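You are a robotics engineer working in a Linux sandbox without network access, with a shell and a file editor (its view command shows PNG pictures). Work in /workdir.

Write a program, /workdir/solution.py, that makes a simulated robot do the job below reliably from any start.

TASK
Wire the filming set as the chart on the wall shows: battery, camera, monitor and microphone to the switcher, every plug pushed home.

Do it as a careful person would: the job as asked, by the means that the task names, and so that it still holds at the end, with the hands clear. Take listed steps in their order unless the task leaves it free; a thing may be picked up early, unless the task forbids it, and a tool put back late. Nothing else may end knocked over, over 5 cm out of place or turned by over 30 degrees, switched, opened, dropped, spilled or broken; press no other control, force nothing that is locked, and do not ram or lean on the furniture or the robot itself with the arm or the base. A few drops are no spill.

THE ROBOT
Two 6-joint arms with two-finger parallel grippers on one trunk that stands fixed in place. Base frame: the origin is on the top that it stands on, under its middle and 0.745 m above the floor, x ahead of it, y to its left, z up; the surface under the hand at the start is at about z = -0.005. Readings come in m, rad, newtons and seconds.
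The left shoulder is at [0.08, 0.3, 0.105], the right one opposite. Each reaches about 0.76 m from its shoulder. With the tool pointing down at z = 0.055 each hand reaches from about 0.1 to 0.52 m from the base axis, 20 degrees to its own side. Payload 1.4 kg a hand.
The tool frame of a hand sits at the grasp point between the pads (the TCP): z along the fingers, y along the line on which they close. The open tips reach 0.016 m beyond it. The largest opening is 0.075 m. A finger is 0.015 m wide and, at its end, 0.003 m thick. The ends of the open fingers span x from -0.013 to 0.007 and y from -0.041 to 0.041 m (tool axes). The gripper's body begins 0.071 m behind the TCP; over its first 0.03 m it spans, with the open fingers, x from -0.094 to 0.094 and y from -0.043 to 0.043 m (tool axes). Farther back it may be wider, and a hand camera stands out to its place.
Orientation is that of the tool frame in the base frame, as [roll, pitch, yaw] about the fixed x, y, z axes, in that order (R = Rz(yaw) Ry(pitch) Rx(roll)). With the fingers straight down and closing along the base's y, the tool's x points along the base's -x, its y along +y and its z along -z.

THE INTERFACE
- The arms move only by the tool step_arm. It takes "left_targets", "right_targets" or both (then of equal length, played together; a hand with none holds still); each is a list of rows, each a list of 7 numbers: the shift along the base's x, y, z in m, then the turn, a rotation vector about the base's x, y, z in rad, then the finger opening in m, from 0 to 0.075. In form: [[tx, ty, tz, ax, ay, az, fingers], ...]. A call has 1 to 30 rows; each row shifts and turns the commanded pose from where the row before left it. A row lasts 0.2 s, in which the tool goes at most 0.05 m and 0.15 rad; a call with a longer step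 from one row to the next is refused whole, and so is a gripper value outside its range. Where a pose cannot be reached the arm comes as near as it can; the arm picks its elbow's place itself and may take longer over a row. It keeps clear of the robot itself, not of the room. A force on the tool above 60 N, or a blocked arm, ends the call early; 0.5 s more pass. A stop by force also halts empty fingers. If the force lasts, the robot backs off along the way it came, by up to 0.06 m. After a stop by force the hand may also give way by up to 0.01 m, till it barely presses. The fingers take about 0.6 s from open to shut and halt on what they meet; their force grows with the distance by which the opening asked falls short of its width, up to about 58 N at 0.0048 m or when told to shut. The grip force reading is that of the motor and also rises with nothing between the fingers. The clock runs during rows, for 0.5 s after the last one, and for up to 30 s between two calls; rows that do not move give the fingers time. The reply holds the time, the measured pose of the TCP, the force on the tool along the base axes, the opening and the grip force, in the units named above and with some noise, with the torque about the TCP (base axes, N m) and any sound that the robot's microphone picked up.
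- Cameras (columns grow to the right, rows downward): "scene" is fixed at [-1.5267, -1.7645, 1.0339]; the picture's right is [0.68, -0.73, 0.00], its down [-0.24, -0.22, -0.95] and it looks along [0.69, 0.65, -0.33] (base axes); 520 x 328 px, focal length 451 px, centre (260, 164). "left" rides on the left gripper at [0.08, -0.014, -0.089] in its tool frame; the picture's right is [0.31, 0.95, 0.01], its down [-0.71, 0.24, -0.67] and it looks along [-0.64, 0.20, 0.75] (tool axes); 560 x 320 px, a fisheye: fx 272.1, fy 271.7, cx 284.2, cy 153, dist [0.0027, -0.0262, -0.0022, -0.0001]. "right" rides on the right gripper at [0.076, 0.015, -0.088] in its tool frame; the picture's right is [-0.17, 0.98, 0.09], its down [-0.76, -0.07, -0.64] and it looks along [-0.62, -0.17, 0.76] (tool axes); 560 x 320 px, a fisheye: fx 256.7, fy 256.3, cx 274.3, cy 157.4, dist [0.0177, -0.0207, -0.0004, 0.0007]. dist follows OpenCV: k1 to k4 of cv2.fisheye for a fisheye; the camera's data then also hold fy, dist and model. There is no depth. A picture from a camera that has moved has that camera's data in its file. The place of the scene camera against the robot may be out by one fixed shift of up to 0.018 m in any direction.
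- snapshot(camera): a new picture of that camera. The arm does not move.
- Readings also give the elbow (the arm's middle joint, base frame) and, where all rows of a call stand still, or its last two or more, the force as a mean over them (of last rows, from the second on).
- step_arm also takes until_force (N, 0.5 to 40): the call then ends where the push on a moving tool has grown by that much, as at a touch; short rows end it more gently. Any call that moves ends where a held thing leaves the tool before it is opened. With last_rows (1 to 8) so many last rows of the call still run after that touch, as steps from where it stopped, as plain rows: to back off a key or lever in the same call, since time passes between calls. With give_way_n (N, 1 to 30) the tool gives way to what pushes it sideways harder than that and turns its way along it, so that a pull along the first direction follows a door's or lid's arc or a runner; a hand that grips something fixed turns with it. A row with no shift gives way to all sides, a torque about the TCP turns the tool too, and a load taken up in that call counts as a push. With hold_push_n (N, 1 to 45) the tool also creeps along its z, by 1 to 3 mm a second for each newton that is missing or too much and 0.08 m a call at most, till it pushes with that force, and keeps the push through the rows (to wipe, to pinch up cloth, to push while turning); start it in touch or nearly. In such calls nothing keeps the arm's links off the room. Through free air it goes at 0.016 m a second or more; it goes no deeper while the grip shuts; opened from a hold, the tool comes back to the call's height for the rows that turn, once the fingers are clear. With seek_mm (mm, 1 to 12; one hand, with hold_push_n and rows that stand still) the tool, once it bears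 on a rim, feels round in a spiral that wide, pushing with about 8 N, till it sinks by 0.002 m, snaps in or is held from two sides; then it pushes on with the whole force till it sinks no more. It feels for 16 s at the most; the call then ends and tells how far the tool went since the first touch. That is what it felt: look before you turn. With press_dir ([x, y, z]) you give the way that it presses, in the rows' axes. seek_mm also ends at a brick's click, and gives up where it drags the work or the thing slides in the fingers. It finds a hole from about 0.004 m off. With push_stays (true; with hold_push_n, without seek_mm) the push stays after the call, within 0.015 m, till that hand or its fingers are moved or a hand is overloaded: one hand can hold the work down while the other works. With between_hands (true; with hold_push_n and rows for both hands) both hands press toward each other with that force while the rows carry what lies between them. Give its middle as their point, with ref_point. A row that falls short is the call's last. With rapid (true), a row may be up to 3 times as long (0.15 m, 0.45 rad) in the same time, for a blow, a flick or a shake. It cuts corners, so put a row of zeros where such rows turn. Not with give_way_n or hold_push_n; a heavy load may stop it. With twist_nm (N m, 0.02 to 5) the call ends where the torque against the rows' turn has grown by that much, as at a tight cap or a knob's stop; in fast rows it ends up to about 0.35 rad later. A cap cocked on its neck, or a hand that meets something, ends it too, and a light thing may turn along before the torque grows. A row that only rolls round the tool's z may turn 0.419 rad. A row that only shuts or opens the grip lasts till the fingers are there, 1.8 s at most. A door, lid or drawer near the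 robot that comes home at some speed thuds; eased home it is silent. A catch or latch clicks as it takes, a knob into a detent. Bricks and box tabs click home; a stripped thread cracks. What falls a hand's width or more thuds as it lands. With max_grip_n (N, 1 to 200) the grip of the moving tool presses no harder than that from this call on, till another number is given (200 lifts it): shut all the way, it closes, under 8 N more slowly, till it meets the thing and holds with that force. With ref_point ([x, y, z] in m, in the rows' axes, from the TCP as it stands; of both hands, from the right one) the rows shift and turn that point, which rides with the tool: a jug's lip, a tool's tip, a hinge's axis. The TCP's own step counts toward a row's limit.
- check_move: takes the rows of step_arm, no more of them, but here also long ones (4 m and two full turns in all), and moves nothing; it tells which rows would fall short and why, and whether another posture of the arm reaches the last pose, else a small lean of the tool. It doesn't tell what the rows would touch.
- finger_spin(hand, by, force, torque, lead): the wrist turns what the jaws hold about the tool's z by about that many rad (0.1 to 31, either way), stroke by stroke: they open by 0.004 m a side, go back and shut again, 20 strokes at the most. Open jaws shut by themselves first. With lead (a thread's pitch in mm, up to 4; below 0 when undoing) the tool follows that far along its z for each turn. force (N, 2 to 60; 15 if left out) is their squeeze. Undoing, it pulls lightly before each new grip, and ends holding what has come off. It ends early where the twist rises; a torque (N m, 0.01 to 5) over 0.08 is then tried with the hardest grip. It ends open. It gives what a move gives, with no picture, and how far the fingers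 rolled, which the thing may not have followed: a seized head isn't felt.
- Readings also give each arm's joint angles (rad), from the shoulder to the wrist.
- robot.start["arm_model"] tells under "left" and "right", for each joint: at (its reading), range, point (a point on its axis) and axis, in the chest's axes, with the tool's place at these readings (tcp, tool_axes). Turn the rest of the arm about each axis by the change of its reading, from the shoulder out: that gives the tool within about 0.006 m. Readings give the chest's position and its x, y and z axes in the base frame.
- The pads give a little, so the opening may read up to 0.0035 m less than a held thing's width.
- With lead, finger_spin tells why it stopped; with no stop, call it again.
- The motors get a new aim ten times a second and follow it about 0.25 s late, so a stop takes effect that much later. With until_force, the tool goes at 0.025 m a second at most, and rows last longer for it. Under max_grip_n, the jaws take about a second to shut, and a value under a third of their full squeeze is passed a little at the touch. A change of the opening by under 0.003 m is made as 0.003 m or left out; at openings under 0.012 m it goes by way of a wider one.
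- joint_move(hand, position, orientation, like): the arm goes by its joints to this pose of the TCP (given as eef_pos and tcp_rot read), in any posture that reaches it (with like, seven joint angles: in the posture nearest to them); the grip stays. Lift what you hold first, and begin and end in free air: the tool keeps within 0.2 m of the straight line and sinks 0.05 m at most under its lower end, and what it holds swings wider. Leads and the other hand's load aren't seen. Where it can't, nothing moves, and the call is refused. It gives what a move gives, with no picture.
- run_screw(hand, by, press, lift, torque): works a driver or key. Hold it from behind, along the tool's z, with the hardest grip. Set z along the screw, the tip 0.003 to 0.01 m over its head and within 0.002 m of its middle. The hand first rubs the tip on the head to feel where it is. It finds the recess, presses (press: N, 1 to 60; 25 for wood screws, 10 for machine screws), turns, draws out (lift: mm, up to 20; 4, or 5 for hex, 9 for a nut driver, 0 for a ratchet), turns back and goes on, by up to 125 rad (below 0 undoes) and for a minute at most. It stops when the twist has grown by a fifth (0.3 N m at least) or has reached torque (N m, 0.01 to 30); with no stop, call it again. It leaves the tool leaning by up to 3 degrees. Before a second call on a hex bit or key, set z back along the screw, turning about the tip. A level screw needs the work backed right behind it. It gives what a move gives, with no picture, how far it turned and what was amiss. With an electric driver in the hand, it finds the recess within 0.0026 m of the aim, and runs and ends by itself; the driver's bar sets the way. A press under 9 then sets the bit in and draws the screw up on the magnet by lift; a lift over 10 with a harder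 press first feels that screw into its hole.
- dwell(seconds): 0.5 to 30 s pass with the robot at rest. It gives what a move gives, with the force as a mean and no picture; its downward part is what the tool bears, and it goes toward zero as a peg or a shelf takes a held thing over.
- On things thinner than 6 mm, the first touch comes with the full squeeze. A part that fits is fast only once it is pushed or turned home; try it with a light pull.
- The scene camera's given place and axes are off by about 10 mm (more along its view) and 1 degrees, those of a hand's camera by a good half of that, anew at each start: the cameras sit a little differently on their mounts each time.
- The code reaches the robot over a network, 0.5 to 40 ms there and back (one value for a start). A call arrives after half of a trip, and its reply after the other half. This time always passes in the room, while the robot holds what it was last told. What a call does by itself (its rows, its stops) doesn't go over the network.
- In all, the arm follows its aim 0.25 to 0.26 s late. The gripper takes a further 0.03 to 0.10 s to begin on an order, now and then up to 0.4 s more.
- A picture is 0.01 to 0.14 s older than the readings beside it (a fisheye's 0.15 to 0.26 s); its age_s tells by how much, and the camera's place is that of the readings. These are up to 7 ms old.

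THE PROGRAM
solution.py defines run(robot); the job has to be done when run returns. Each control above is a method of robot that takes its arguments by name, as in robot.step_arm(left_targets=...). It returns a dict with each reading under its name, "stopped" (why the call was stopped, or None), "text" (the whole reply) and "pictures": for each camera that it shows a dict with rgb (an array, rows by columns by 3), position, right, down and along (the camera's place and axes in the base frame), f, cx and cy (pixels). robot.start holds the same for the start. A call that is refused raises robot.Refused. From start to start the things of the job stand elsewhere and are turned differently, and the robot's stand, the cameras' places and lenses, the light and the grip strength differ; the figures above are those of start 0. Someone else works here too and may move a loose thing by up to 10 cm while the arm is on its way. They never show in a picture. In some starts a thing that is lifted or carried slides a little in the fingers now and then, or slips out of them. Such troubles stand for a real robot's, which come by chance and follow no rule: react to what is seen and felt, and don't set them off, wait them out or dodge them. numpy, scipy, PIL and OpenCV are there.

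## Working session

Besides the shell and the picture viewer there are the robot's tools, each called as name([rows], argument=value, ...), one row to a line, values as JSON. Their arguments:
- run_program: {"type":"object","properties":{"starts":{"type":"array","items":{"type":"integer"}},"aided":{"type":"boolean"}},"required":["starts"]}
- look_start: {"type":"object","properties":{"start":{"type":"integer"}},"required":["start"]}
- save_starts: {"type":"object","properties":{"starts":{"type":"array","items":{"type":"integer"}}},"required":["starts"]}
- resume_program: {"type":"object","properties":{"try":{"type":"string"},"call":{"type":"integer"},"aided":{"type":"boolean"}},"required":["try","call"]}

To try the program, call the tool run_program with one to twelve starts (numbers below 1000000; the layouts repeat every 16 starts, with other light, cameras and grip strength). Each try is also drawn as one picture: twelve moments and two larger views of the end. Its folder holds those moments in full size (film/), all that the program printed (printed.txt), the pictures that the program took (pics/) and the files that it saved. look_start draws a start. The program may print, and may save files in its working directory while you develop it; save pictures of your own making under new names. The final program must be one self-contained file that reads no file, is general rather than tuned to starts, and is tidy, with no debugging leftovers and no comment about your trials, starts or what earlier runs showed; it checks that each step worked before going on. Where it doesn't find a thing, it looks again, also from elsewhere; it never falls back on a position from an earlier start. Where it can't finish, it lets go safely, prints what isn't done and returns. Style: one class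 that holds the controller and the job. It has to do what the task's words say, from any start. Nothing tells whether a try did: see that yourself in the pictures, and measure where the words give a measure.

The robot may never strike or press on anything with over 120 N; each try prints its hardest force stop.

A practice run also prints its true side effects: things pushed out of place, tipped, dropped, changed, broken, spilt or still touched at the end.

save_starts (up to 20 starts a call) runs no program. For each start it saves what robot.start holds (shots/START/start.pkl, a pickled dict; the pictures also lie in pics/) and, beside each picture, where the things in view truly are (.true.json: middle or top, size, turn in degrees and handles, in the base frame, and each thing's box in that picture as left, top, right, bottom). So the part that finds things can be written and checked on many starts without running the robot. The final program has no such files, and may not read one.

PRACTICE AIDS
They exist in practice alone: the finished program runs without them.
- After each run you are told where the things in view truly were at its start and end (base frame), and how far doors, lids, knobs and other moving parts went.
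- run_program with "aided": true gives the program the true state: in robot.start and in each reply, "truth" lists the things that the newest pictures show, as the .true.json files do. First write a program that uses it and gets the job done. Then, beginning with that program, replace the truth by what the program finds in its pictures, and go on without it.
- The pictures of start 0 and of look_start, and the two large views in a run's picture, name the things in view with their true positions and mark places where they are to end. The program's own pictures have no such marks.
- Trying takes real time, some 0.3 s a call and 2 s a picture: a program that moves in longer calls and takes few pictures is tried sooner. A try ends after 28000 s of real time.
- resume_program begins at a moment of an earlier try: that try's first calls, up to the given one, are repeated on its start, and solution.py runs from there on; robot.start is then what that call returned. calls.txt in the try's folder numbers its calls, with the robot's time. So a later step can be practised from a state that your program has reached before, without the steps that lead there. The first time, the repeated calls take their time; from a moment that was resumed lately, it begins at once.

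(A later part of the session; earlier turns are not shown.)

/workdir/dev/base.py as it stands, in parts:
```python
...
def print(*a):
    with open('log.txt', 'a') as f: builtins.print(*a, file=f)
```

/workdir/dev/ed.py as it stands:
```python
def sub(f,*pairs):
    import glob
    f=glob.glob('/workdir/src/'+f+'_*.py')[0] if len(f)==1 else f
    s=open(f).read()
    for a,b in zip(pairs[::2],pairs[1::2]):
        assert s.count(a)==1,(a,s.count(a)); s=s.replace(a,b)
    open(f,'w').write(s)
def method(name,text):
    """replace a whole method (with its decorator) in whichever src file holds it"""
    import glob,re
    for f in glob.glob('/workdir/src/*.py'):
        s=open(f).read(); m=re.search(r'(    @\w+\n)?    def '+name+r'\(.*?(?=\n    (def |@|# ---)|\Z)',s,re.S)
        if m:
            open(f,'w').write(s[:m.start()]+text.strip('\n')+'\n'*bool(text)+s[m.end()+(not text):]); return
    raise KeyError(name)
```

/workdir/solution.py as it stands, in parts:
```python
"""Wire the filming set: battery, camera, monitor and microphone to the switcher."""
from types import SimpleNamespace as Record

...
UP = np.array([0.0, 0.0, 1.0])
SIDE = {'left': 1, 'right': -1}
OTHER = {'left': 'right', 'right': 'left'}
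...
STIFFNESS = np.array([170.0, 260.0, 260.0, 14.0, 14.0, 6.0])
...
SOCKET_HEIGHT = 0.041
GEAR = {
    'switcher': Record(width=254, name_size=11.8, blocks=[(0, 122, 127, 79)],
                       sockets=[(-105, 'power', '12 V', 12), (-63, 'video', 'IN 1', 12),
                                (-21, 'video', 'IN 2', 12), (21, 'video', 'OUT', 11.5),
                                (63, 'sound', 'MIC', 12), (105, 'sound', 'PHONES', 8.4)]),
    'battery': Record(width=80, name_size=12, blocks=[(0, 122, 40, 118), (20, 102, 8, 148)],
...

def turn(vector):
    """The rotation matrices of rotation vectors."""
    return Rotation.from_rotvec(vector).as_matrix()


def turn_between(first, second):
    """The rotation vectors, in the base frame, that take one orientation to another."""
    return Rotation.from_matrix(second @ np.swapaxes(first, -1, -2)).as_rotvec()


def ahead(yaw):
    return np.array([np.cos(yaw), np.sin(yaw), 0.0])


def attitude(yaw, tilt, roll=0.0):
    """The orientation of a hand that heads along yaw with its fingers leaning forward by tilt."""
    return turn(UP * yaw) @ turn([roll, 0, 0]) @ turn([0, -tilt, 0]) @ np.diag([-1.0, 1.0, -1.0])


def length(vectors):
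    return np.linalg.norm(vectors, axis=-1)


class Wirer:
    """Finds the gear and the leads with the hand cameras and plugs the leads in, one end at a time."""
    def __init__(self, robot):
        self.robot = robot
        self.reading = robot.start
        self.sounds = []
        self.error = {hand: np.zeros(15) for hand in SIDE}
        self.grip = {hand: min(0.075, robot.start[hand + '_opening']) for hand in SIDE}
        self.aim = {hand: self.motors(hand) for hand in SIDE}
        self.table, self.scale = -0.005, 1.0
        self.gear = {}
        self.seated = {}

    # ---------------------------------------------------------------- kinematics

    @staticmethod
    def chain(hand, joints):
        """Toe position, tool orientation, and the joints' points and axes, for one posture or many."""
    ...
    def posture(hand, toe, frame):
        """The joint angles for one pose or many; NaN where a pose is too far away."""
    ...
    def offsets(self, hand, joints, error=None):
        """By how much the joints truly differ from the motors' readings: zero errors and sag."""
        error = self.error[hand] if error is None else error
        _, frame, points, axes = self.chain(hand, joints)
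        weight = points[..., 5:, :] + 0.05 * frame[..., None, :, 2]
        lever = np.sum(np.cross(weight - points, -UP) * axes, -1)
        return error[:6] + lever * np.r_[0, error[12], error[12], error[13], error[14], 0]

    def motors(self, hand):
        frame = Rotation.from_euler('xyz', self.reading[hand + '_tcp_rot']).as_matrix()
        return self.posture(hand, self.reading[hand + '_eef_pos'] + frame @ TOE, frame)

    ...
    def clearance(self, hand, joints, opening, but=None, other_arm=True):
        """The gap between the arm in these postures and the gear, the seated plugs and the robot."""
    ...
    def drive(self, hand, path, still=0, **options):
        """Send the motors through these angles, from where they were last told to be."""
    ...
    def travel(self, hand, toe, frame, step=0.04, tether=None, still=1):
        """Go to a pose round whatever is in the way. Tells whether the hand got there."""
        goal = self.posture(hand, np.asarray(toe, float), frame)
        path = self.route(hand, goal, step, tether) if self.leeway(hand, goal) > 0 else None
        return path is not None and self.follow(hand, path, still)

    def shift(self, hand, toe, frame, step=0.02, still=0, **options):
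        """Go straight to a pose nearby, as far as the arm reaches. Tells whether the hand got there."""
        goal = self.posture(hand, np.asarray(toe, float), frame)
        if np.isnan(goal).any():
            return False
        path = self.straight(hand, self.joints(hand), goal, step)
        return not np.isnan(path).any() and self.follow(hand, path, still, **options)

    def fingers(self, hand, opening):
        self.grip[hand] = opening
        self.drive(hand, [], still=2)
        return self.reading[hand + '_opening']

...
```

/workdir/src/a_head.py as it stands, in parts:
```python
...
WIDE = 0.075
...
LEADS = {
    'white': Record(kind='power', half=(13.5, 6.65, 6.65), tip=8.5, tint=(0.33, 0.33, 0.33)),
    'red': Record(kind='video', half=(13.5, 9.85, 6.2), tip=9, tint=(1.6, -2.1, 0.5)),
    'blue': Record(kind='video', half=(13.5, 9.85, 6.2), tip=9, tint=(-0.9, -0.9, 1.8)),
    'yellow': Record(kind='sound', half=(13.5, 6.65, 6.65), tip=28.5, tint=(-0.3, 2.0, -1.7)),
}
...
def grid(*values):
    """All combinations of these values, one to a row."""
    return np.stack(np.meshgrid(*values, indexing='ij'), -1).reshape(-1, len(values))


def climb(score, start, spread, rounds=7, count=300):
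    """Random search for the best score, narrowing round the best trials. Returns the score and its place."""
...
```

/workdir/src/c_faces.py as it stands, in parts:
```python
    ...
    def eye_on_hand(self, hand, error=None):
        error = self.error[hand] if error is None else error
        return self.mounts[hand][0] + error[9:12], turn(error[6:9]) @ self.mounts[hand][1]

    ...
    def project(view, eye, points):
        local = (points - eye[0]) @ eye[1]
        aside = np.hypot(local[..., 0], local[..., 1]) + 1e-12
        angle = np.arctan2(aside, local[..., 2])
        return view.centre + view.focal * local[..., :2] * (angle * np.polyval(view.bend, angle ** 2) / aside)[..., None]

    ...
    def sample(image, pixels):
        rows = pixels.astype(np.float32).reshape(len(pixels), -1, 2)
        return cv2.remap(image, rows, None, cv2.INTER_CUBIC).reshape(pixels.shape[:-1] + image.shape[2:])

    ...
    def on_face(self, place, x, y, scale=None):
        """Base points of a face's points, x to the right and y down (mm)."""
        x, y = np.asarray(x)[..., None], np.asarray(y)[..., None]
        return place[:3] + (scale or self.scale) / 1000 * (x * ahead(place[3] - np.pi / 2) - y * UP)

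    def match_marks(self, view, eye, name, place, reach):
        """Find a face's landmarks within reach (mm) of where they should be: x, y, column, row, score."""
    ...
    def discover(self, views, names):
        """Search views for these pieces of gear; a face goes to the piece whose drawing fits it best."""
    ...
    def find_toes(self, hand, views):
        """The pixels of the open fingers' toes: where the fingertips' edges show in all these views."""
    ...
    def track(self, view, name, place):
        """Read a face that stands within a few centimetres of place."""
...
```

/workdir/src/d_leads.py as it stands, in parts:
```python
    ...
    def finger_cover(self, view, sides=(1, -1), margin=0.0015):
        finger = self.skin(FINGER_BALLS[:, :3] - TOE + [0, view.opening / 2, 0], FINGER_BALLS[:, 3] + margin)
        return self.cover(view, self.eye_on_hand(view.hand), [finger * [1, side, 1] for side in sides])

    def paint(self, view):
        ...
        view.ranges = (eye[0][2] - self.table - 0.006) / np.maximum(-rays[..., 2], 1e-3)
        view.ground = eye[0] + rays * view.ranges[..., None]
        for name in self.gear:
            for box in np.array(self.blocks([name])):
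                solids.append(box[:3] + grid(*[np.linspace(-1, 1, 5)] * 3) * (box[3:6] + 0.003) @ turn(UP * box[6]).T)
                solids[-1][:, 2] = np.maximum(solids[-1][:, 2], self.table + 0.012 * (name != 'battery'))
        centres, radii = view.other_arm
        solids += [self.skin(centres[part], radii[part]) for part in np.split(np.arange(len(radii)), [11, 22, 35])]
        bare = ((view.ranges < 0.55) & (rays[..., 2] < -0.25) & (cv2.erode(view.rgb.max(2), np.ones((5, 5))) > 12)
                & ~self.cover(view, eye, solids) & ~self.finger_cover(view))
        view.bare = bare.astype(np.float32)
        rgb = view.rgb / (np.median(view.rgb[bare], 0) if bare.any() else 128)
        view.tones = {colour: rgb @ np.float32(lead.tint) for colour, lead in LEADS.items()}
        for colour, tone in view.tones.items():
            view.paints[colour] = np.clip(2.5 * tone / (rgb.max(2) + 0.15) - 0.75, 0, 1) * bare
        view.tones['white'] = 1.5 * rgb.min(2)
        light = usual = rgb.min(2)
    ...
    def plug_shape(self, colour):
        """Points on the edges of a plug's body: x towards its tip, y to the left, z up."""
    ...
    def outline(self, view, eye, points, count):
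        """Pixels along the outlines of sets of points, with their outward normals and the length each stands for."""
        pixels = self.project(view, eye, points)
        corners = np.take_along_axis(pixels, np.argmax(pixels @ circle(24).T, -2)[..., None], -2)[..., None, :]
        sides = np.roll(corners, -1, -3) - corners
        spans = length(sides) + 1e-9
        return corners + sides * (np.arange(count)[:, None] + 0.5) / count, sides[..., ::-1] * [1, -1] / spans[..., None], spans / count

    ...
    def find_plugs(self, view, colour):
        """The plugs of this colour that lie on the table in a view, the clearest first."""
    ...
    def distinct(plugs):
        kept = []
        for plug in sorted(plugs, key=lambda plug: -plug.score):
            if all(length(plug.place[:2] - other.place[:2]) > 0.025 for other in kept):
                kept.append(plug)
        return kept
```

```bash
cd /workdir/dev; python - <<'E'
from ed import *
sub('a','''

def turn(vector)''','''GRIP_POINT = np.array([-0.0085, 0.0, -0.005])  # the toe on a held plug, from the middle of its body
TILTS = np.radians([32, 38, 44])
CORD_REACH = 0.35


def turn(vector)''',
'''    return turn(UP * yaw) @ turn([roll, 0, 0]) @ turn([0, -tilt, 0]) @ np.diag([-1.0, 1.0, -1.0])''',
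'''    return heading(yaw, tilt, roll) @ np.diag([-1.0, 1.0, -1.0])''',
'''def attitude(''','''def heading(yaw, rise=0.0, roll=0.0):
    """Axes (ahead, left, up) that head along yaw, rolled about that way and then raised."""
    return turn(np.multiply.outer(yaw, UP)) @ turn(np.multiply.outer(roll, [1, 0, 0])) @ turn(np.multiply.outer(rise, [0, -1, 0]))


def attitude(''')
sub('b','''    def fingers(self''','''    def settle(self, hand, toe, frame, tolerance=0.0005, tries=5):
        """Correct the hand's pose until the soft joints have truly brought it there."""
        for _ in range(tries):
            if length(self.pose(hand)[0] - toe) < tolerance:
                break
            if not self.shift(hand, toe, frame, still=1):
                return False
        return True

    def room(self, hand, toes, frames, opening, but=None):
        """The gap that the arm has round it in these poses; below zero where it can't take them."""
        joints = self.posture(hand, toes, frames)
        leeway = self.leeway(hand, joints)
        gap = self.clearance(hand, np.nan_to_num(joints), opening, but, other_arm=False)
        return np.minimum(gap, (leeway - 0.01) * 0.2)

    def fingers(self''')
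sub('d',"rays[..., 2] < -0.25","rays[..., 2] < -0.3")
E
cat > ../src/e_pick.py <<'E'
    # ---------------------------------------------------------------- picking plugs up

    def park(self, hand):
        spot = np.array([0.17, 0.36 * SIDE[hand], 0.2])
        if length(self.pose(hand)[0] - spot) > 0.02:
            self.travel(hand, spot, attitude(0.3 * SIDE[hand], 0.35))

    def look_from(self, hand, x, y, z, yaw, tilt):
        """A view from a pose given for the left hand, in m and degrees, and mirrored for the right."""
        self.park(OTHER[hand])
        self.grip[hand] = WIDE
        self.travel(hand, [x, y * SIDE[hand], z], attitude(np.radians(yaw * SIDE[hand]), np.radians(tilt)), still=2)
        return self.look(hand)

    def loose_plugs(self, view, colour):
        seats = [self.socket(*socket)[:2] - 0.02 * ahead(self.gear[socket[0]][3])[:2]
                 for socket, seated in self.seated.items() if seated == colour]
        eye = self.eye(view)[0]
        share = 1 - 0.035 / (eye[2] - self.table - 0.006)
        return [plug for plug in self.find_plugs(view, colour)
                if all(length(eye[:2] + share * (plug.place[:2] - eye[:2]) - seat) > 0.03 for seat in seats)]

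    def search(self, colours, thorough):
        """Look over the table, from more and more places, for the loose plugs of these colours."""
        found = {colour: [] for colour in colours}
        wanted = {colour: 2 - list(self.seated.values()).count(colour) for colour in colours}
        for number, pose in enumerate(LOOKOUTS):
            for hand in sorted(SIDE, key=lambda hand: abs(self.pose(hand)[0][1] - 0.36 * SIDE[hand]) < 0.02):
                view = self.look_from(hand, *pose)
                self.watch(view)
                for colour in colours:
                    found[colour] = self.distinct(found[colour] + self.loose_plugs(view, colour))
                if number >= thorough and all(sum(plug.score > 1 for plug in found[colour]) >= wanted[colour] for colour in colours):
                    break
            else:
                continue
            break
        return [plug for colour in colours for plug in found[colour][:wanted[colour]]]

    def clutter(self, plug, spots, opening):
        """How much of other leads lies where the fingers would close at these spots (x, y, yaw), from 0 to 1."""
        view = plug.view
        others = cv2.blur(sum(paint for colour, paint in view.paints.items() if colour != plug.colour), (3, 3))
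        sweep = grid(np.linspace(-0.008, 0.012, 6), np.linspace(-1, 1, 17) * (opening / 2 + 0.004), [0.003])
        points = np.c_[spots[:, :2], np.full(len(spots), self.table)][:, None] + sweep @ turn(-spots[:, 2:] * UP)
        return np.sort(self.sample(others, self.project(view, self.eye(view), points)))[:, -4:].mean(1).clip(0, 1)

    def width(self, colour):
        return 2 * LEADS[colour].half[1] * self.scale / 1000

    def grasps(self, plug, hand, ways, on_cord=False):
        """The grasps of a plug, or of its cord, in these ways (turn, tilt, roll) that the hand can make."""
        width = 0.005 if on_cord else self.width(plug.colour)
        found = []
        for spot in plug.cord[1:20:2] if on_cord else [plug.place]:
            frames = attitude(spot[2] + ways[:, 0], ways[:, 1], ways[:, 2])
            toes = (np.r_[spot[:2], self.table] - 0.003 * ahead(spot[2])
                    + (GRIP_POINT[0] + 0.003) * ahead(spot[2] + ways[:, 0]))
            for slack in (0.018, 0.009):
                opening = width + slack
                room = np.minimum(*(self.room(hand, toes + UP * up, frames, opening) for up in (0, 0.05)))
                clutter = self.clutter(plug, np.c_[toes[:, :2], spot[2] + ways[:, 0]], opening)
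                costs = (6 * np.maximum(clutter - 0.2, 0) + 0.004 / np.maximum(room, 1e-4) + 0.004 / slack + 2 * np.abs(ways[:, 2])
                         + 0.05 * np.abs(np.sin(ways[:, 0])) / slack + on_cord + 10 * length(spot[:2] - plug.place[:2]))
                found += [Record(plug=plug, hand=hand, way=way, toe=toe, frame=frame, opening=opening, width=width,
                                 on_cord=on_cord, spot=spot, cost=cost)
                          for way, toe, frame, cost, gap in zip(ways, toes, frames, costs, room) if gap > 0.002]
        return sorted(found, key=lambda grasp: grasp.cost)

    def touch_down(self, hand, toe, frame):
        """Lower the fingers on to the table, and tell whether they got that far."""
        self.shift(hand, toe - 0.012 * UP, frame, step=0.003, until_force=4)
        return self.pose(hand)[0][2] < toe[2] + 0.005

    def take(self, grasp, ways):
        """Look at a plug from close by, then grip and lift it. Returns the grasp that was made, or None."""
        hand, colour = grasp.hand, grasp.plug.colour
        self.park(OTHER[hand])
        for _ in range(3):
            self.grip[hand] = grasp.opening
            if not self.travel(hand, grasp.toe + 0.05 * UP, grasp.frame, still=2):
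                return None
            view = self.look(hand)
            plugs = [plug for plug in self.loose_plugs(view, colour)
                     if plug.score > 0.8 and length(plug.place[:2] - grasp.plug.place[:2]) < 0.12]
            if plugs:
                plug = min(plugs, key=lambda plug: length(plug.place[:2] - grasp.plug.place[:2]))
                options = self.grasps(plug, hand, ways, grasp.on_cord)
            else:
                options = [grasp] * grasp.on_cord
            if not options:
                return None
            planned, grasp = grasp, min(options, key=lambda option: option.cost + 20 * length(option.toe - grasp.toe))
            if length(grasp.toe - planned.toe) < 0.015 and length(turn_between(grasp.frame, planned.frame)) < 0.3:
                break
        self.grip[hand] = grasp.opening
        lean = abs(grasp.frame[2, 1]) * grasp.opening / 2
        if not (self.settle(hand, grasp.toe + (0.016 + lean) * UP, grasp.frame, 0.001, 3)
                and self.touch_down(hand, grasp.toe + lean * UP, grasp.frame)):
            return self.let_go(hand)
        toe, sight = self.pose(hand)[0], grasp.toe - self.eye(view)[0]
        self.shift(hand, grasp.toe + sight * (toe[2] - lean - self.table) / sight[2] + (0.0015 + lean) * UP, grasp.frame, still=1)
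        if not -0.0035 < self.fingers(hand, 0) - grasp.width < 0.0015 + 0.01 * grasp.on_cord:
            return self.let_go(hand)
        toe, frame = self.pose(hand)
        self.held = Record(colour=colour, width=grasp.width, tilt=grasp.way[1], seat=np.zeros(6))
        self.shift(hand, toe + 0.06 * UP, frame)
        return grasp if self.holds(hand) else self.let_go(hand)

    def holds(self, hand):
        return self.reading[hand + '_opening'] > max(0.001, self.held.width - 0.004)

    def let_go(self, hand):
        """Open the fingers a little and lift them off what they held."""
        self.fingers(hand, min(WIDE, max(self.grip[hand], self.reading[hand + '_opening'] + 0.012)))
        toe, frame = self.pose(hand)
        self.shift(hand, toe + 0.03 * UP - 0.02 * frame[:, 2], frame, step=0.012)

    def anchor(self, colour):
        """Where a lead is plugged in already: the socket and the yaw of its plug; or None."""
        return next(((self.socket(*socket), self.gear[socket[0]][3])
                     for socket, seated in self.seated.items() if seated == colour), None)

    def tether(self, colour):
        anchor = self.anchor(colour)
        return anchor and (anchor[0] - 0.06 * ahead(anchor[1]), CORD_REACH)

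    def lay_down(self, hand, toe, frame, way):
        """Draw what the hand holds along way to a spot on the table, so that its cord trails, and let it go."""
        start = toe + 0.03 * UP - 0.05 * way
        if self.room(hand, start, frame, self.held.width) < 0.005:
            start = toe + 0.03 * UP
        if self.travel(hand, start, frame, 0.03, self.tether(self.held.colour)) and self.holds(hand):
            self.shift(hand, toe + 0.012 * UP, frame)
            self.shift(hand, toe + 0.003 * UP, frame)
        self.let_go(hand)

    def resting_places(self, plug, sockets):
        """Where a plug could lie (x, y, yaw) to be picked up for one of these sockets, and what each costs."""
        x, y, twist = grid(np.arange(0.18, 0.41, 0.035), np.arange(-0.35, 0.351, 0.035), [-0.5, 0, 0.5]).T
        points, anchor = np.c_[x, y, np.full(len(x), self.table)], self.anchor(plug.colour)
        if anchor:
            pull = points - anchor[0] + 0.16 * ahead(anchor[1])
            span = length(points - self.tether(plug.colour)[0])
            costs = np.where(span < CORD_REACH - 0.02, 12 * np.abs(span - 0.3), np.inf)
        else:
            pull = points - np.r_[plug.cord[:15][-1, :2], self.table]
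            costs = 15 * np.maximum(0.2 - length(pull), 0) + 2 * length(points[:, :2] - plug.place[:2])
        places = np.c_[x, y, np.arctan2(pull[:, 1], pull[:, 0]) + twist]
        room = np.zeros(len(places))
        for hand in SIDE:
            for tilt in {tilt for socket in sockets for tilt in self.tilts(hand, socket, plug.colour)[:1]}:
                room = np.maximum(room, np.min([self.room(hand, points, attitude(places[:, 2] + stray, tilt), 0.04)
                                                for stray in (-0.35, 0.35, -twist)], 0))
        costs = costs + np.where(room > 0.01, 0.03 / np.maximum(room, 0.01), np.inf) + np.abs(twist)
        costs = costs + 3 * self.clutter(plug, places, 0.06) + 1 - self.sample(plug.view.bare, self.project(plug.view, self.eye(plug.view), points))
        return places[np.isfinite(costs)], costs[np.isfinite(costs)]

    def shifts(self, plug, sockets):
        """The ways to move a plug to where it can be picked up well: grasps with a goal each."""
        places, costs = self.resting_places(plug, sockets)
        ways, found = grid([0, np.pi], [0.05, 0.55], [0, -0.35, 0.35]), []
        for hand in SIDE if len(places) else ():
            best = {}
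            for grasp in self.grasps(plug, hand, ways) + self.grasps(plug, hand, ways[::3], on_cord=True):
                best.setdefault((*grasp.way[:2], grasp.on_cord), grasp)
            for grasp in best.values():
                behind = min(0.06, length(grasp.spot[:2] - plug.place[:2]))
                toes = np.c_[places[:, :2], np.full(len(places), self.table)] - behind * ahead(places[:, 2])
                frames = attitude(places[:, 2] + grasp.way[0], grasp.way[1])
                total = costs + np.where(self.room(hand, toes, frames, 0.04) > 0.01, grasp.cost, np.inf)
                goal = np.argmin(total)
                grasp.cost, grasp.goal = total[goal], (toes[goal], frames[goal], ahead(places[goal, 2]))
                found.append(grasp)
        return [grasp for grasp in found if np.isfinite(grasp.cost)]

E
cat > ../src/f_insert.py <<'E'
    # ---------------------------------------------------------------- plugging in

    def in_hand(self, seat):
        """The middle and the axes, in the tool frame, of a held plug that sits so far off its usual seat."""
        level = attitude(0.0, self.held.tilt).T
        return (seat[..., :3] - GRIP_POINT) @ level.T, level @ heading(seat[..., 3], seat[..., 4], seat[..., 5])

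    def gauge(self, views):
        """Fit the held plug's seat in the fingers to its outline and the rim of its rear end."""
        colour, eye = self.held.colour, self.eye_on_hand(views[0].hand)
        shape, clear = self.plug_shape(colour), 1 - np.float32(self.finger_cover(views[0], [np.sign(eye[0][1])], -0.0003))
        tint = np.c_[np.array(LEADS[colour].tint), [0.2, 0.2, 0.2]].astype(np.float32)
        images = [view.rgb @ tint for view in views]

        def score(seats):
            middles, axes = self.in_hand(seats)
            total = 0
            for points in (shape, shape[shape[:, 0] < 0]):
                pixels, normals, spans = self.outline(views[0], eye, middles[:, None] + points @ np.swapaxes(axes, 1, 2), 5)
                steps = [length(self.sample(image, pixels - normals) - self.sample(image, pixels + normals)) for image in images]
                edge = np.mean([step / np.hypot(step, 40) for step in steps], 0)
                seen = self.sample(clear, pixels - 1.5 * normals)
                total = total + np.average(np.mean(edge * seen + 0.5 * (1 - seen), 2), 1, spans[..., 0])
            return total / 2 - 0.005 * np.sum((seats / SEAT_SPREAD) ** 2, 1)

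        quality, self.held.seat = climb(score, self.held.seat, 2 * SEAT_SPREAD, rounds=16)
        return quality

    def plug_pose(self, tip, yaw):
        """The hand's pose that puts the held plug's tip at this point, level and heading along yaw."""
        middle, axes = self.in_hand(self.held.seat)
        lead, frame = LEADS[self.held.colour], heading(yaw) @ axes.T
        return tip - ahead(yaw) * (lead.half[0] + lead.tip) * self.scale / 1000 - frame @ middle, frame

    def run_out(self, name):
        """How far a piece of gear can slide before it meets the batten behind the switcher."""
        place, row = self.gear[name], self.gear['switcher']
        rear = place[:3] + 0.122 * self.scale * ahead(place[3])
        return max(0, (row[:3] - rear) @ ahead(row[3]) + 0.13 * self.scale) / max(0.1, np.cos(place[3] - row[3]))

    def tilts(self, hand, socket, colour):
        """The tilts at which a hand can push a plug home in this socket, the best first."""
        yaw = self.gear[socket[0]][3]
        home = self.socket(*socket) + heading(yaw) @ (GRIP_POINT - [0.0135, 0, 0])
        frames, opening = attitude(yaw, TILTS), self.width(colour) + 0.01
        room = np.minimum(*(self.room(hand, home + step, frames, opening) for step in (0, 0.04 * UP - 0.05 * ahead(yaw))))
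        reach = self.leeway(hand, self.posture(hand, home + self.run_out(socket[0]) * ahead(yaw), frames))
        return [TILTS[i] for i in np.argsort(-np.minimum(room, 0.01), kind='stable') if room[i] > 0.002 and reach[i] > 0.05]

    def press(self, hand, toe, frame, force):
        """Hold a pose and push with a force, by aiming the soft joints beyond it."""
        joints = self.posture(hand, toe, frame)
        if self.leeway(hand, joints) < 0:
            return False
        _, _, points, axes = self.chain(hand, joints)
        torques = np.sum(np.cross(toe + frame @ [-0.007, 0, -0.003] - points, force) * axes, 1)
        goal = joints - self.offsets(hand, joints - self.error[hand][:6]) + torques / STIFFNESS
        count = 2 + int(np.abs(goal - self.aim[hand]).max() / 0.06)
        return self.drive(hand, np.linspace(self.aim[hand], goal, count + 1)[1:], still=2)

    def push(self, hand, toe, frame, way, most):
        """Push along way, ever harder while nothing yields, until a plug snaps home or the force is reached."""
        self.aim[hand], self.sounds, force, gone = self.motors(hand), [], 2, 0
        for _ in range(70):
            if not self.press(hand, toe + way * (gone + 0.0005), frame, force * (way - 0.12 * UP)):
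                break
            before, gone = gone, (self.pose(hand)[0] - toe) @ way
            force += 2 * (gone - before < 0.002)
            if self.snapped() or force > most or not self.holds(hand):
                break
        self.press(hand, *self.pose(hand), 0 * way)
        return gone

    def snapped(self):
        return any('snap' in sound for sound in self.sounds)

    def sight(self, view, name):
        """Correct a face's place across the line of sight by those landmarks that the fingers leave free."""
        eye, place = self.eye(view), self.gear[name]
        marks = self.match_marks(view, eye, name, place, 4)
        if len(marks):
            rays, points = self.rays(view, eye, marks[:, 2:4]), self.on_face(place, *marks[:, :2].T)
            seen = eye[0] + rays * ((place[:3] - eye[0]) @ ahead(place[3]) / (rays @ ahead(place[3])))[:, None]
            nearest = np.argsort(length(points - self.pose(view.hand)[0]))[:5]
            self.gear[name] = place + np.r_[np.median((seen - points)[nearest], 0), 0]
        return len(marks)

    def plug_in(self, hand, socket):
        """Push the held plug home in a socket, trying round the spot where the socket shows."""
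        name, tether = socket[0], self.tether(self.held.colour)
        for aside, up in PROBES:
            yaw = self.gear[name][3]
            if not self.travel(hand, *self.plug_pose(self.socket(*socket) - 0.02 * ahead(yaw) + 0.04 * UP, yaw), 0.03, tether, 2):
                return False
            above = self.look(hand)
            reading = self.holds(hand) and self.track(above, name, self.gear[name])
            if not reading or self.gauge([above]) < 0.3:
                return False
            self.gear[name] = reading[1]
            yaw = self.gear[name][3]
            way, offset = ahead(yaw), heading(yaw) @ [0, aside, up] / 1000
            self.settle(hand, *self.plug_pose(self.socket(*socket) + offset - 0.012 * way + 0.003 * UP, yaw), 0.001, 2)
            before = self.look(hand)
            self.sight(before, name)
            self.gauge([above, before])
            for gap, tries in ((0.007, 2), (0.004, 5)):
                self.settle(hand, *self.plug_pose(self.socket(*socket) + offset - gap * way, yaw), 0.0004, tries)
            toe, frame = self.plug_pose(self.socket(*socket) + offset, yaw)
            gone = self.push(hand, toe, frame, way, 30 if LEADS[self.held.colour].kind == 'video' else 18)
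            self.gear[name] = self.gear[name] + np.r_[way, 0] * max(0, gone - LEADS[self.held.colour].tip / 1000 - 0.002)
            if self.snapped():
                return True
            toe, frame = self.pose(hand)
            self.shift(hand, toe - way * (LEADS[self.held.colour].tip / 1000 + 0.01), frame, 0.008)
        return False

E
cat > ../src/h_job.py <<'E'
    # ---------------------------------------------------------------- the job

    def watch(self, view):
        """Bring the places of the gear up to date from a view."""
        for name, place in self.gear.items():
            if reading := self.track(view, name, place):
                self.gear[name] = np.r_[reading[1][:2], self.table + SOCKET_HEIGHT * self.scale, reading[1][3]]

    def survey(self):
        """Find the gear, and calibrate the arms and their cameras on it."""
        for hand, side in SIDE.items():
            self.grip[hand] = WIDE
            self.shift(hand, self.pose(hand)[0] + [-0.01, 0, 0.06], attitude(0.0, 0.25))
            self.shift(hand, [0.17, 0.36 * side, 0.2], attitude(0.3 * side, 0.35), step=0.04)
        views = [self.look_from(hand, *pose) for hand in SIDE for pose in SURVEY]
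        self.toes = [(views[i * len(SURVEY)], self.find_toes(hand, views)) for i, hand in enumerate(SIDE)]
        self.discover(views, list(GEAR))
        self.calibrate(views)
        for hand, side in SIDE.items():
            self.park(OTHER[hand])
            near = sorted(self.gear, key=lambda name: -side * self.gear[name][1])[:3]
            for index, yaw, tilt, roll, up in CLOSE_UPS:
                place = self.gear[near[index]]
                yaw = place[3] + side * np.radians(yaw)
                frame = attitude(yaw, np.radians(tilt), side * np.radians(roll))
                toes = place[:3] + up * UP - np.array([[0.07], [0.1], [0.13]]) * ahead(yaw)
                toes = toes[self.room(hand, toes, frame, WIDE) > 0.02]
                if len(toes) and self.travel(hand, toes[0], frame, still=2):
                    views.append(self.look(hand))
        self.calibrate(views)

    def read_chart(self):
        return {'battery': '12 V', 'camera': 'IN 2', 'monitor': 'OUT', 'microphone': 'MIC'}

    def open_sockets(self, links):
        """For each lead that is to be plugged in next, the sockets that it may go to."""
        sockets = {}
        for colour, lead in LEADS.items():
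            for link in links:
                ends = [self.seated.get(socket) for socket in link]
                if colour in ends and None in ends:
                    return {colour: [link[ends.index(None)]]}
                if ends == [None, None] and colour not in self.seated.values() and GEAR[link[0][0]].sockets[0][1] == lead.kind:
                    sockets.setdefault(colour, []).extend(link)
        return sockets

    def choices(self, plugs, sockets):
        """What could be done next with these plugs: grasps that lead to a socket, or to a better place."""
        choices = []
        for plug in plugs:
            for socket in sockets[plug.colour]:
                for hand in SIDE:
                    tilts = self.tilts(hand, socket, plug.colour)[:1]
                    ways = grid([0, -0.15, 0.15, -0.3, 0.3], tilts, [0])
                    for grasp in self.grasps(plug, hand, ways)[:1] if tilts else ():
                        grasp.socket, grasp.ways = socket, ways
                        grasp.cost += 3 * length(self.socket(*socket)[:2] - plug.place[:2])
                        choices.append(grasp)
            for grasp in self.shifts(plug, sockets[plug.colour]):
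                grasp.socket, grasp.ways = None, grasp.way[None]
                grasp.cost += 1.5
                choices.append(grasp)
        return choices

    def wire(self, links):
        tried, fruitless = Counter(), 0
        while (sockets := self.open_sockets(links)) and fruitless < 6:
            fruitless += 1
            choices = self.choices(self.search(sockets, fruitless // 3), sockets)
            for choice in choices:
                choice.key = choice.hand, choice.plug.colour, choice.socket, choice.on_cord, len(self.seated)
            if not choices:
                continue
            choice = min(choices, key=lambda choice: choice.cost + 1.5 * tried[choice.key])
            tried[choice.key] += 1
            fruitless *= not self.carry_out(choice)

    def carry_out(self, choice):
        """Pick a plug up and take it to its socket or its new place. Tells whether it went home in a socket."""
        hand, grasp = choice.hand, self.take(choice, choice.ways)
        if grasp and choice.socket and self.plug_in(hand, choice.socket):
            self.seated[choice.socket] = choice.plug.colour
            self.let_go(hand)
            return True
        if grasp:
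            self.lay_down(hand, *((grasp.toe, grasp.frame, ahead(grasp.spot[2])) if choice.socket else choice.goal))
        return False

    def run(self):
        self.survey()
        chart = self.read_chart()
        links = [((name, GEAR[name].sockets[0][2]), ('switcher', label)) for name, label in chart.items() if name in self.gear]
        self.wire(links)
        for hand in SIDE:
            self.park(hand)
        for socket in sum(links, ()):
            if socket not in self.seated:
                print('Not plugged in: %s, %s' % socket)
E
cat > ../src/z_main.py <<'E'


def run(robot):
    Wirer(robot).run()
E
python - <<'E'
from ed import *
sub('a','CORD_REACH = 0.35\n','''SEAT_SPREAD = np.array([0.003, 0.0005, 0.0015, 0.015, 0.07, 0.01])  # shifts, yaw, rise and roll of a held plug
CORD_REACH = 0.35
PROBES = [(0, 0), (0, 1.5), (0, -1.5), (1.5, 0), (-1.5, 0)]  # mm to the left and up

# Poses of the left hand for looking: x, y, z, yaw, tilt. The right hand takes their mirror images.
SURVEY = [(0.2, 0.3, 0.17, 5, 38), (0.19, 0.26, 0.16, -15, 8), (0.2, 0.1, 0.17, -35, 12),
          (0.22, 0.12, 0.13, 15, 38), (0.23, 0.03, 0.13, -30, 40)]
LOOKOUTS = [(0.23, 0.16, 0.19, -10, -5), (0.24, 0.3, 0.17, 10, -10), (0.25, 0.12, 0.19, -80, -5),
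            (0.25, 0.3, 0.19, 70, -5)]
# Close views for the calibration: which piece, counted from the hand's side; yaw, tilt, roll, height.
CLOSE_UPS = [(2, 0, 35, 25, 0.05), (2, 40, 25, -10, 0.06), (2, -50, 45, -20, 0.03), (1, 0, 30, -25, 0.05),
             (1, 30, 45, 10, 0.04), (0, 0, 35, 0, 0.05), (0, -30, 25, 20, 0.05)]
''','from types import','from collections import Counter\nfrom types import')
sub('b',"        self.seated = {}\n","        self.seated = {}\n        self.held = None\n        self.toes = []\n")
E
cat > wrap.py <<'E'


import pickle, builtins, time, traceback, copy
np.set_printoptions(precision=1, suppress=True, linewidth=220)
def log(*a):
    with open('log.txt', 'a') as f: builtins.print(*a, file=f)
d = np.radians
def mm(v): return '[' + ' '.join('%.1f' % (x * 1e3) for x in np.ravel(v)) + ']'
def cm(v): return '[' + ' '.join('%.0f' % (x * 1e3) for x in np.ravel(v)) + ']'
def dg(v): return '<' + ' '.join('%.0f' % ((np.degrees(x) + 180) % 360 - 180) for x in np.ravel(v)) + '>'
class Proxy:
    def __init__(s, r):
        s.r = r; s.start = {k: v for k, v in r.start.items() if k != 'truth'}; s.Refused = r.Refused; s.truth = []; s.calls = 0; s.moves = []
        st = dict(s.start); st['pictures'] = {h: {k: v for k, v in p.items() if k != 'rgb'} for h, p in st['pictures'].items()}; pickle.dump(st, open('start.pkl', 'wb'))
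    def snapshot(s, **k):
        o = s.r.snapshot(**k); s.calls += 1; s.truth = o.get('truth') or []; s.pic = dict(o['pictures'][k['camera']]); s.pic['rgb'] = np.array(s.pic['rgb']); return o
    def step_arm(s, **k):
        o = s.r.step_arm(**k); s.calls += 1; s.truth = o.get('truth') or s.truth
        s.moves.append((k, {a: v for a, v in o.items() if a not in ('pictures', 'truth', 'text')}))
        if o.get('heard') or (o['stopped'] and 'until_force' not in k): log('    !', s.calls, o.get('heard'), str(o['stopped'])[:90], [f.name for f in traceback.extract_stack() if f.name not in ('drive', 'follow', 'step_arm')][-4:])
        return o
class Dev(Wirer):
    n = 0; target = None
    def look(self, h):
        v = super().look(h); v.n = self.n; tag = traceback.extract_stack()[-2].name
        pickle.dump(dict(tag=tag, hand=h, pic=self.robot.pic, truth=self.robot.truth, call=self.robot.calls, o={k: x for k, x in self.reading.items() if k not in ('pictures', 'truth')},
                         state={k: getattr(self, k) for k in ('error', 'gear', 'table', 'scale', 'seated', 'held', 'grip', 'target')}), open(f's{self.n:03d}.pkl', 'wb')); self.n += 1
        return v
    def tgear(self, name):
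        for t in self.robot.truth:
            if t['name'] == name:
                a = d(t['yaw'] + 90); k = max(t['size']) / {'switcher': .254, 'battery': .148, 'camera': .146, 'monitor': .194, 'microphone': .21}[name]
                return np.r_[(np.array(t['centre']) - ahead(a) * t['size'][1] / 2)[:2], t['foot_top_z'][0] + 0.0407 * k, a], k
    def tplug(self, col, near):
        T = [t for t in self.robot.truth if t['name'] == col + ' plug']
        if T:
            t = min(T, key=lambda t: length(np.array(t['centre'])[:2] - near[:2])); return np.array(t['centre']), d(t['yaw'] + 90), d(t['tilt'] - 90), t['size'][2]
    def rel(self, h):
        g, p = self.tgear(self.target[0]), self.tplug(self.held.colour, self.pose(h)[0])
        if not (g and p): return ''
        u = next(s[0] for s in GEAR[self.target[0]].sockets if s[2] == self.target[1]); S = g[0][:3] + ahead(g[0][3] - np.pi / 2) * u * g[1] / 1e3
        return mm((p[0] + heading(p[1], p[2])[:, 0] * p[3] / 2 - S) @ heading(g[0][3])) + dg([p[1] - g[0][3], p[2]])
    def calibrate(self, V):
        r = super().calibrate(V); log('cal k %.3f table %.1f' % (self.scale, self.table * 1e3), ' '.join(n[:3] + cm(g[:2]) + dg(g[3]) for n, g in self.gear.items()))
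    def search(self, *a):
        P = super().search(*a); log(' search #%d' % self.n, ' '.join('%s%s%s%.2f' % (p.colour[0], cm(p.place[:2]), dg(p.place[2]), p.score) for p in P)); return P
    def carry_out(self, c):
        log('DO call %d #%d t%.0f' % (self.robot.calls, self.n, self.reading['t']), c.hand, c.plug.colour, cm(c.spot[:2]), dg(c.spot[2]), 'way', dg(c.way), 'cord' * c.on_cord, c.socket or 'to ' + cm(c.goal[0][:2]) + dg(np.arctan2(c.goal[2][1], c.goal[2][0])), 'cost %.1f' % c.cost)
        r = super().carry_out(c); log('  ==> SEATED' if r else '  ==> -'); return r
    def touch_down(self, h, toe, frame):
        r = super().touch_down(h, toe, frame); self.td = mm(self.pose(h)[0] - toe); return r
    def fingers(self, h, o):
        r = super().fingers(h, o)
        if o == 0: self.td += ' shut' + mm(r)
        return r
    def take(self, g, ways):
        self.td = ''; r = super().take(g, ways); log('  take', bool(r), self.td, r and dg(r.way) + cm(r.opening)); return r
    def gauge(self, V):
        q = super().gauge(V); self.gs = getattr(self, 'gs', '') + ' #%d q%.2f' % (V[-1].n, q) + mm(self.held.seat[:3]) + dg(self.held.seat[3:5]); return q
    def sight(self, v, name):
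        g = self.gear[name].copy(); r = super().sight(v, name); self.gs += ' sight%s' % r + mm((self.gear[name] - g)[:3] @ heading(g[3])); return r
    def plug_in(self, h, s):
        self.target = s; self.gs = ''; r = super().plug_in(h, s); self.target = None
        if self.gs: log('  ', self.gs)
        return r
    def push(self, h, toe, frame, way, *a):
        self.tr = []; self.p0 = toe, np.array([way, np.cross(UP, way), UP]); s = mm(self.p0[1] @ (self.pose(h)[0] - toe)) + ' true' + (self.rel(h) if self.target else '')
        r = super().push(h, toe, frame, way, *a); log('  ', self.gs, '\n   push', s, 'SNAP' * self.snapped(), self.tr[-2:-1]); self.gs = ''
        with open('push.txt', 'a') as f: builtins.print(self.target, self.robot.calls, s, *self.tr, sep='\n  ', file=f)
        return r
    def press(self, h, toe, frame, F):
        r = super().press(h, toe, frame, F); self.tr.append('%.0f' % length(F[:2]) + mm(self.p0[1] @ (self.pose(h)[0] - self.p0[0])) + (self.rel(h) if self.target else '') + 'F' + cm(self.p0[1] @ self.reading[h + '_wrist_force'] / 1e3)); return r
def run(robot):
    w = Dev(Proxy(robot)); t = time.time()
    try: w.run()
    except Exception: log(traceback.format_exc()); print('EXCEPTION')
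    pickle.dump(w.robot.moves, open('moves.pkl', 'wb')); log('END seated', len(w.seated), 'calls', w.robot.calls, 'pics', w.n, 't %.0f real %.0f' % (w.reading['t'], time.time() - t))
E
cat > mk.sh <<'E'
#!/bin/bash
cd /workdir; if [ "$1" = final ]; then cat src/*.py > solution.py; else cat src/[a-y]_*.py dev/wrap.py $1 > solution.py; fi; python -m py_compile solution.py && wc -l solution.py; rm -rf __pycache__
E
chmod +x mk.sh; ./mk.sh
```

```text
1223 solution.py
```

run_program(starts=[0,2,3], aided=true)

```text
start 0: the program ran to its end; ended at 104 s after 105 calls; force stops 0; side effects: gear switcher is still touched; picture: runs/017_start0/film.png
truly, at the start (base frame, m): yellow plug middle [0.241, 0.281, 0.002], turned -22.0 degrees; yellow plug middle [0.133, -0.167, 0.002], turned 174.0 degrees; red lead middle [0.306, 0.125, -0.002]; red plug middle [0.378, 0.334, 0.001], turned -31.0 degrees; red plug middle [0.228, -0.082, 0.001], turned 159.0 degrees; white lead middle [0.268, -0.071, -0.001]; white plug middle [0.306, 0.147, 0.002], turned -11.0 degrees; white plug middle [0.211, -0.285, 0.002], turned 160.0 degrees; blue lead middle [0.356, 0.002, -0.002]; blue plug middle [0.434, 0.207, 0.001], turned -16.0 degrees; blue plug middle [0.321, -0.215, 0.001], turned 179.0 degrees; battery middle [0.521, 0.34, 0.072], turned -63.0 degrees; monitor middle [0.437, -0.236, 0.095], turned -101.0 degrees; microphone middle [0.372, -0.368, 0.104], turned -115.0 degrees; camera middle [0.519, 0.186, 0.071], turned -96.0 degrees; small fountain tier middle [0.453, 0.43, 0.01], turned -101.0 degrees
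truly, at the end (base frame, m): white lead middle [0.268, -0.071, -0.001]; white plug middle [0.211, -0.285, 0.002], turned 160.0 degrees; blue lead middle [0.356, 0.002, -0.002]; blue plug middle [0.321, -0.215, 0.001], turned 179.0 degrees; switcher middle [0.491, -0.017, 0.036], turned -101.0 degrees; monitor middle [0.437, -0.236, 0.095], turned -101.0 degrees; microphone middle [0.372, -0.368, 0.104], turned -115.0 degrees; camera middle [0.522, 0.176, 0.071], turned -88.0 degrees; battery middle [0.521, 0.34, 0.072], turned -63.0 degrees
Not plugged in: battery, 12 V
Not plugged in: switcher, 12 V
Not plugged in: camera, VIDEO
Not plugged in: switcher, IN 2
Not plugged in: monitor, VIDEO
Not plugged in: switcher, OUT
Not plugged in: microphone, SOUND
Not plugged in: switcher, MIC

start 2: the program ran to its end; ended at 116 s after 116 calls; force stops 0; side effects: none; picture: runs/017_start2/film.png
truly, at the start (base frame, m): yellow lead middle [0.177, -0.106, 0.001]; yellow plug middle [0.153, 0.122, 0.005], turned 17.0 degrees; yellow plug middle [0.163, -0.335, 0.005], turned 179.0 degrees; red lead middle [0.19, 0.092, 0.002]; red plug middle [0.162, 0.304, 0.004], turned 14.0 degrees; red plug middle [0.235, -0.112, 0.005], turned -142.0 degrees; white lead middle [0.355, 0.07, 0.002]; white plug middle [0.243, 0.248, 0.005], turned 56.0 degrees; white plug middle [0.39, -0.143, 0.005], turned -176.0 degrees; blue lead middle [0.331, 0.07, 0.001]; blue plug middle [0.299, 0.283, 0.004], turned 23.0 degrees; blue plug middle [0.296, -0.141, 0.004], turned 171.0 degrees; battery middle [0.438, 0.36, 0.071], turned -106.0 degrees; monitor middle [0.475, -0.222, 0.094], turned -90.0 degrees; camera middle [0.454, 0.21, 0.07], turned -83.0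 degrees; microphone middle [0.422, -0.374, 0.102], turned -97.0 degrees
truly, at the end (base frame, m): yellow lead middle [0.177, -0.106, 0.001]; yellow plug middle [0.153, 0.122, 0.005], turned 17.0 degrees; yellow plug middle [0.163, -0.335, 0.005], turned 179.0 degrees; red lead middle [0.19, 0.092, 0.002]; red plug middle [0.162, 0.304, 0.004], turned 14.0 degrees; red plug middle [0.235, -0.112, 0.005], turned -142.0 degrees; white lead middle [0.355, 0.07, 0.002]; white plug middle [0.39, -0.143, 0.005], turned -176.0 degrees; blue lead middle [0.331, 0.07, 0.001]; blue plug middle [0.299, 0.283, 0.004], turned 23.0 degrees; blue plug middle [0.296, -0.141, 0.004], turned 171.0 degrees; monitor middle [0.475, -0.222, 0.094], turned -90.0 degrees; microphone middle [0.422, -0.374, 0.102], turned -97.0 degrees; switcher middle [0.466, 0.005, 0.037], turned -88.0 degrees; camera middle [0.454, 0.21, 0.07], turned -83.0 degrees
Not plugged in: battery, 12 V
Not plugged in: switcher, 12 V
Not plugged in: camera, VIDEO
Not plugged in: switcher, IN 2
Not plugged in: monitor, VIDEO
Not plugged in: switcher, OUT
Not plugged in: microphone, SOUND
Not plugged in: switcher, MIC

start 3: the program ran to its end; ended at 327 s after 282 calls; force stops 0; side effects: none; picture: runs/017_start3/film.png
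truly, at the start (base frame, m): yellow lead middle [0.238, 0.065, -0.006]; yellow plug middle [0.207, 0.288, -0.002], turned 32.0 degrees; yellow plug middle [0.232, -0.166, -0.002], turned 180.0 degrees; red lead middle [0.258, 0.171, -0.006]; red plug middle [0.254, 0.392, -0.002], turned 1.0 degrees; red plug middle [0.262, -0.05, -0.002], turned -179.0 degrees; white lead middle [0.334, -0.067, -0.006]; white plug middle [0.311, 0.15, -0.002], turned 21.0 degrees; white plug middle [0.311, -0.286, -0.002], turned 174.0 degrees; blue lead middle [0.377, 0.032, -0.006]; blue plug middle [0.359, 0.251, -0.002], turned 3.0 degrees; blue plug middle [0.396, -0.188, -0.002], turned -173.0 degrees; camera middle [0.471, 0.242, 0.065], turned -87.0 degrees; monitor middle [0.498, -0.175, 0.089], turned -86.0 degrees; microphone middle [0.464, -0.351, 0.097], turned -82.0 degrees; battery middle [0.4, 0.395, 0.066], turned -103.0 degrees
truly, at the end (base frame, m): yellow lead middle [0.236, 0.065, -0.006]; yellow plug middle [0.206, 0.289, -0.002], turned 30.0 degrees; yellow plug middle [0.232, -0.166, -0.002], turned 180.0 degrees; red lead middle [0.318, -0.102, 0.017]; red plug middle [0.425, -0.18, 0.033], turned -85.0 degrees; red plug middle [0.41, 0.03, 0.033], turned -85.0 degrees; white lead middle [0.303, 0.0, 0.003]; white plug middle [0.402, 0.153, 0.033], turned -83.0 degrees; white plug middle [0.31, -0.215, -0.002], turned -166.0 degrees; blue lead middle [0.377, 0.032, -0.006]; blue plug middle [0.359, 0.251, -0.002], turned 3.0 degrees; blue plug middle [0.396, -0.188, -0.002], turned -173.0 degrees; monitor middle [0.503, -0.174, 0.089], turned -86.0 degrees; switcher middle [0.487, 0.057, 0.031], turned -86.0 degrees; microphone middle [0.464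, -0.351, 0.097], turned -82.0 degrees; battery middle [0.4, 0.395, 0.066], turned -103.0 degrees
Not plugged in: battery, 12 V
Not plugged in: camera, VIDEO
Not plugged in: switcher, IN 2
Not plugged in: microphone, SOUND
Not plugged in: switcher, MIC
```

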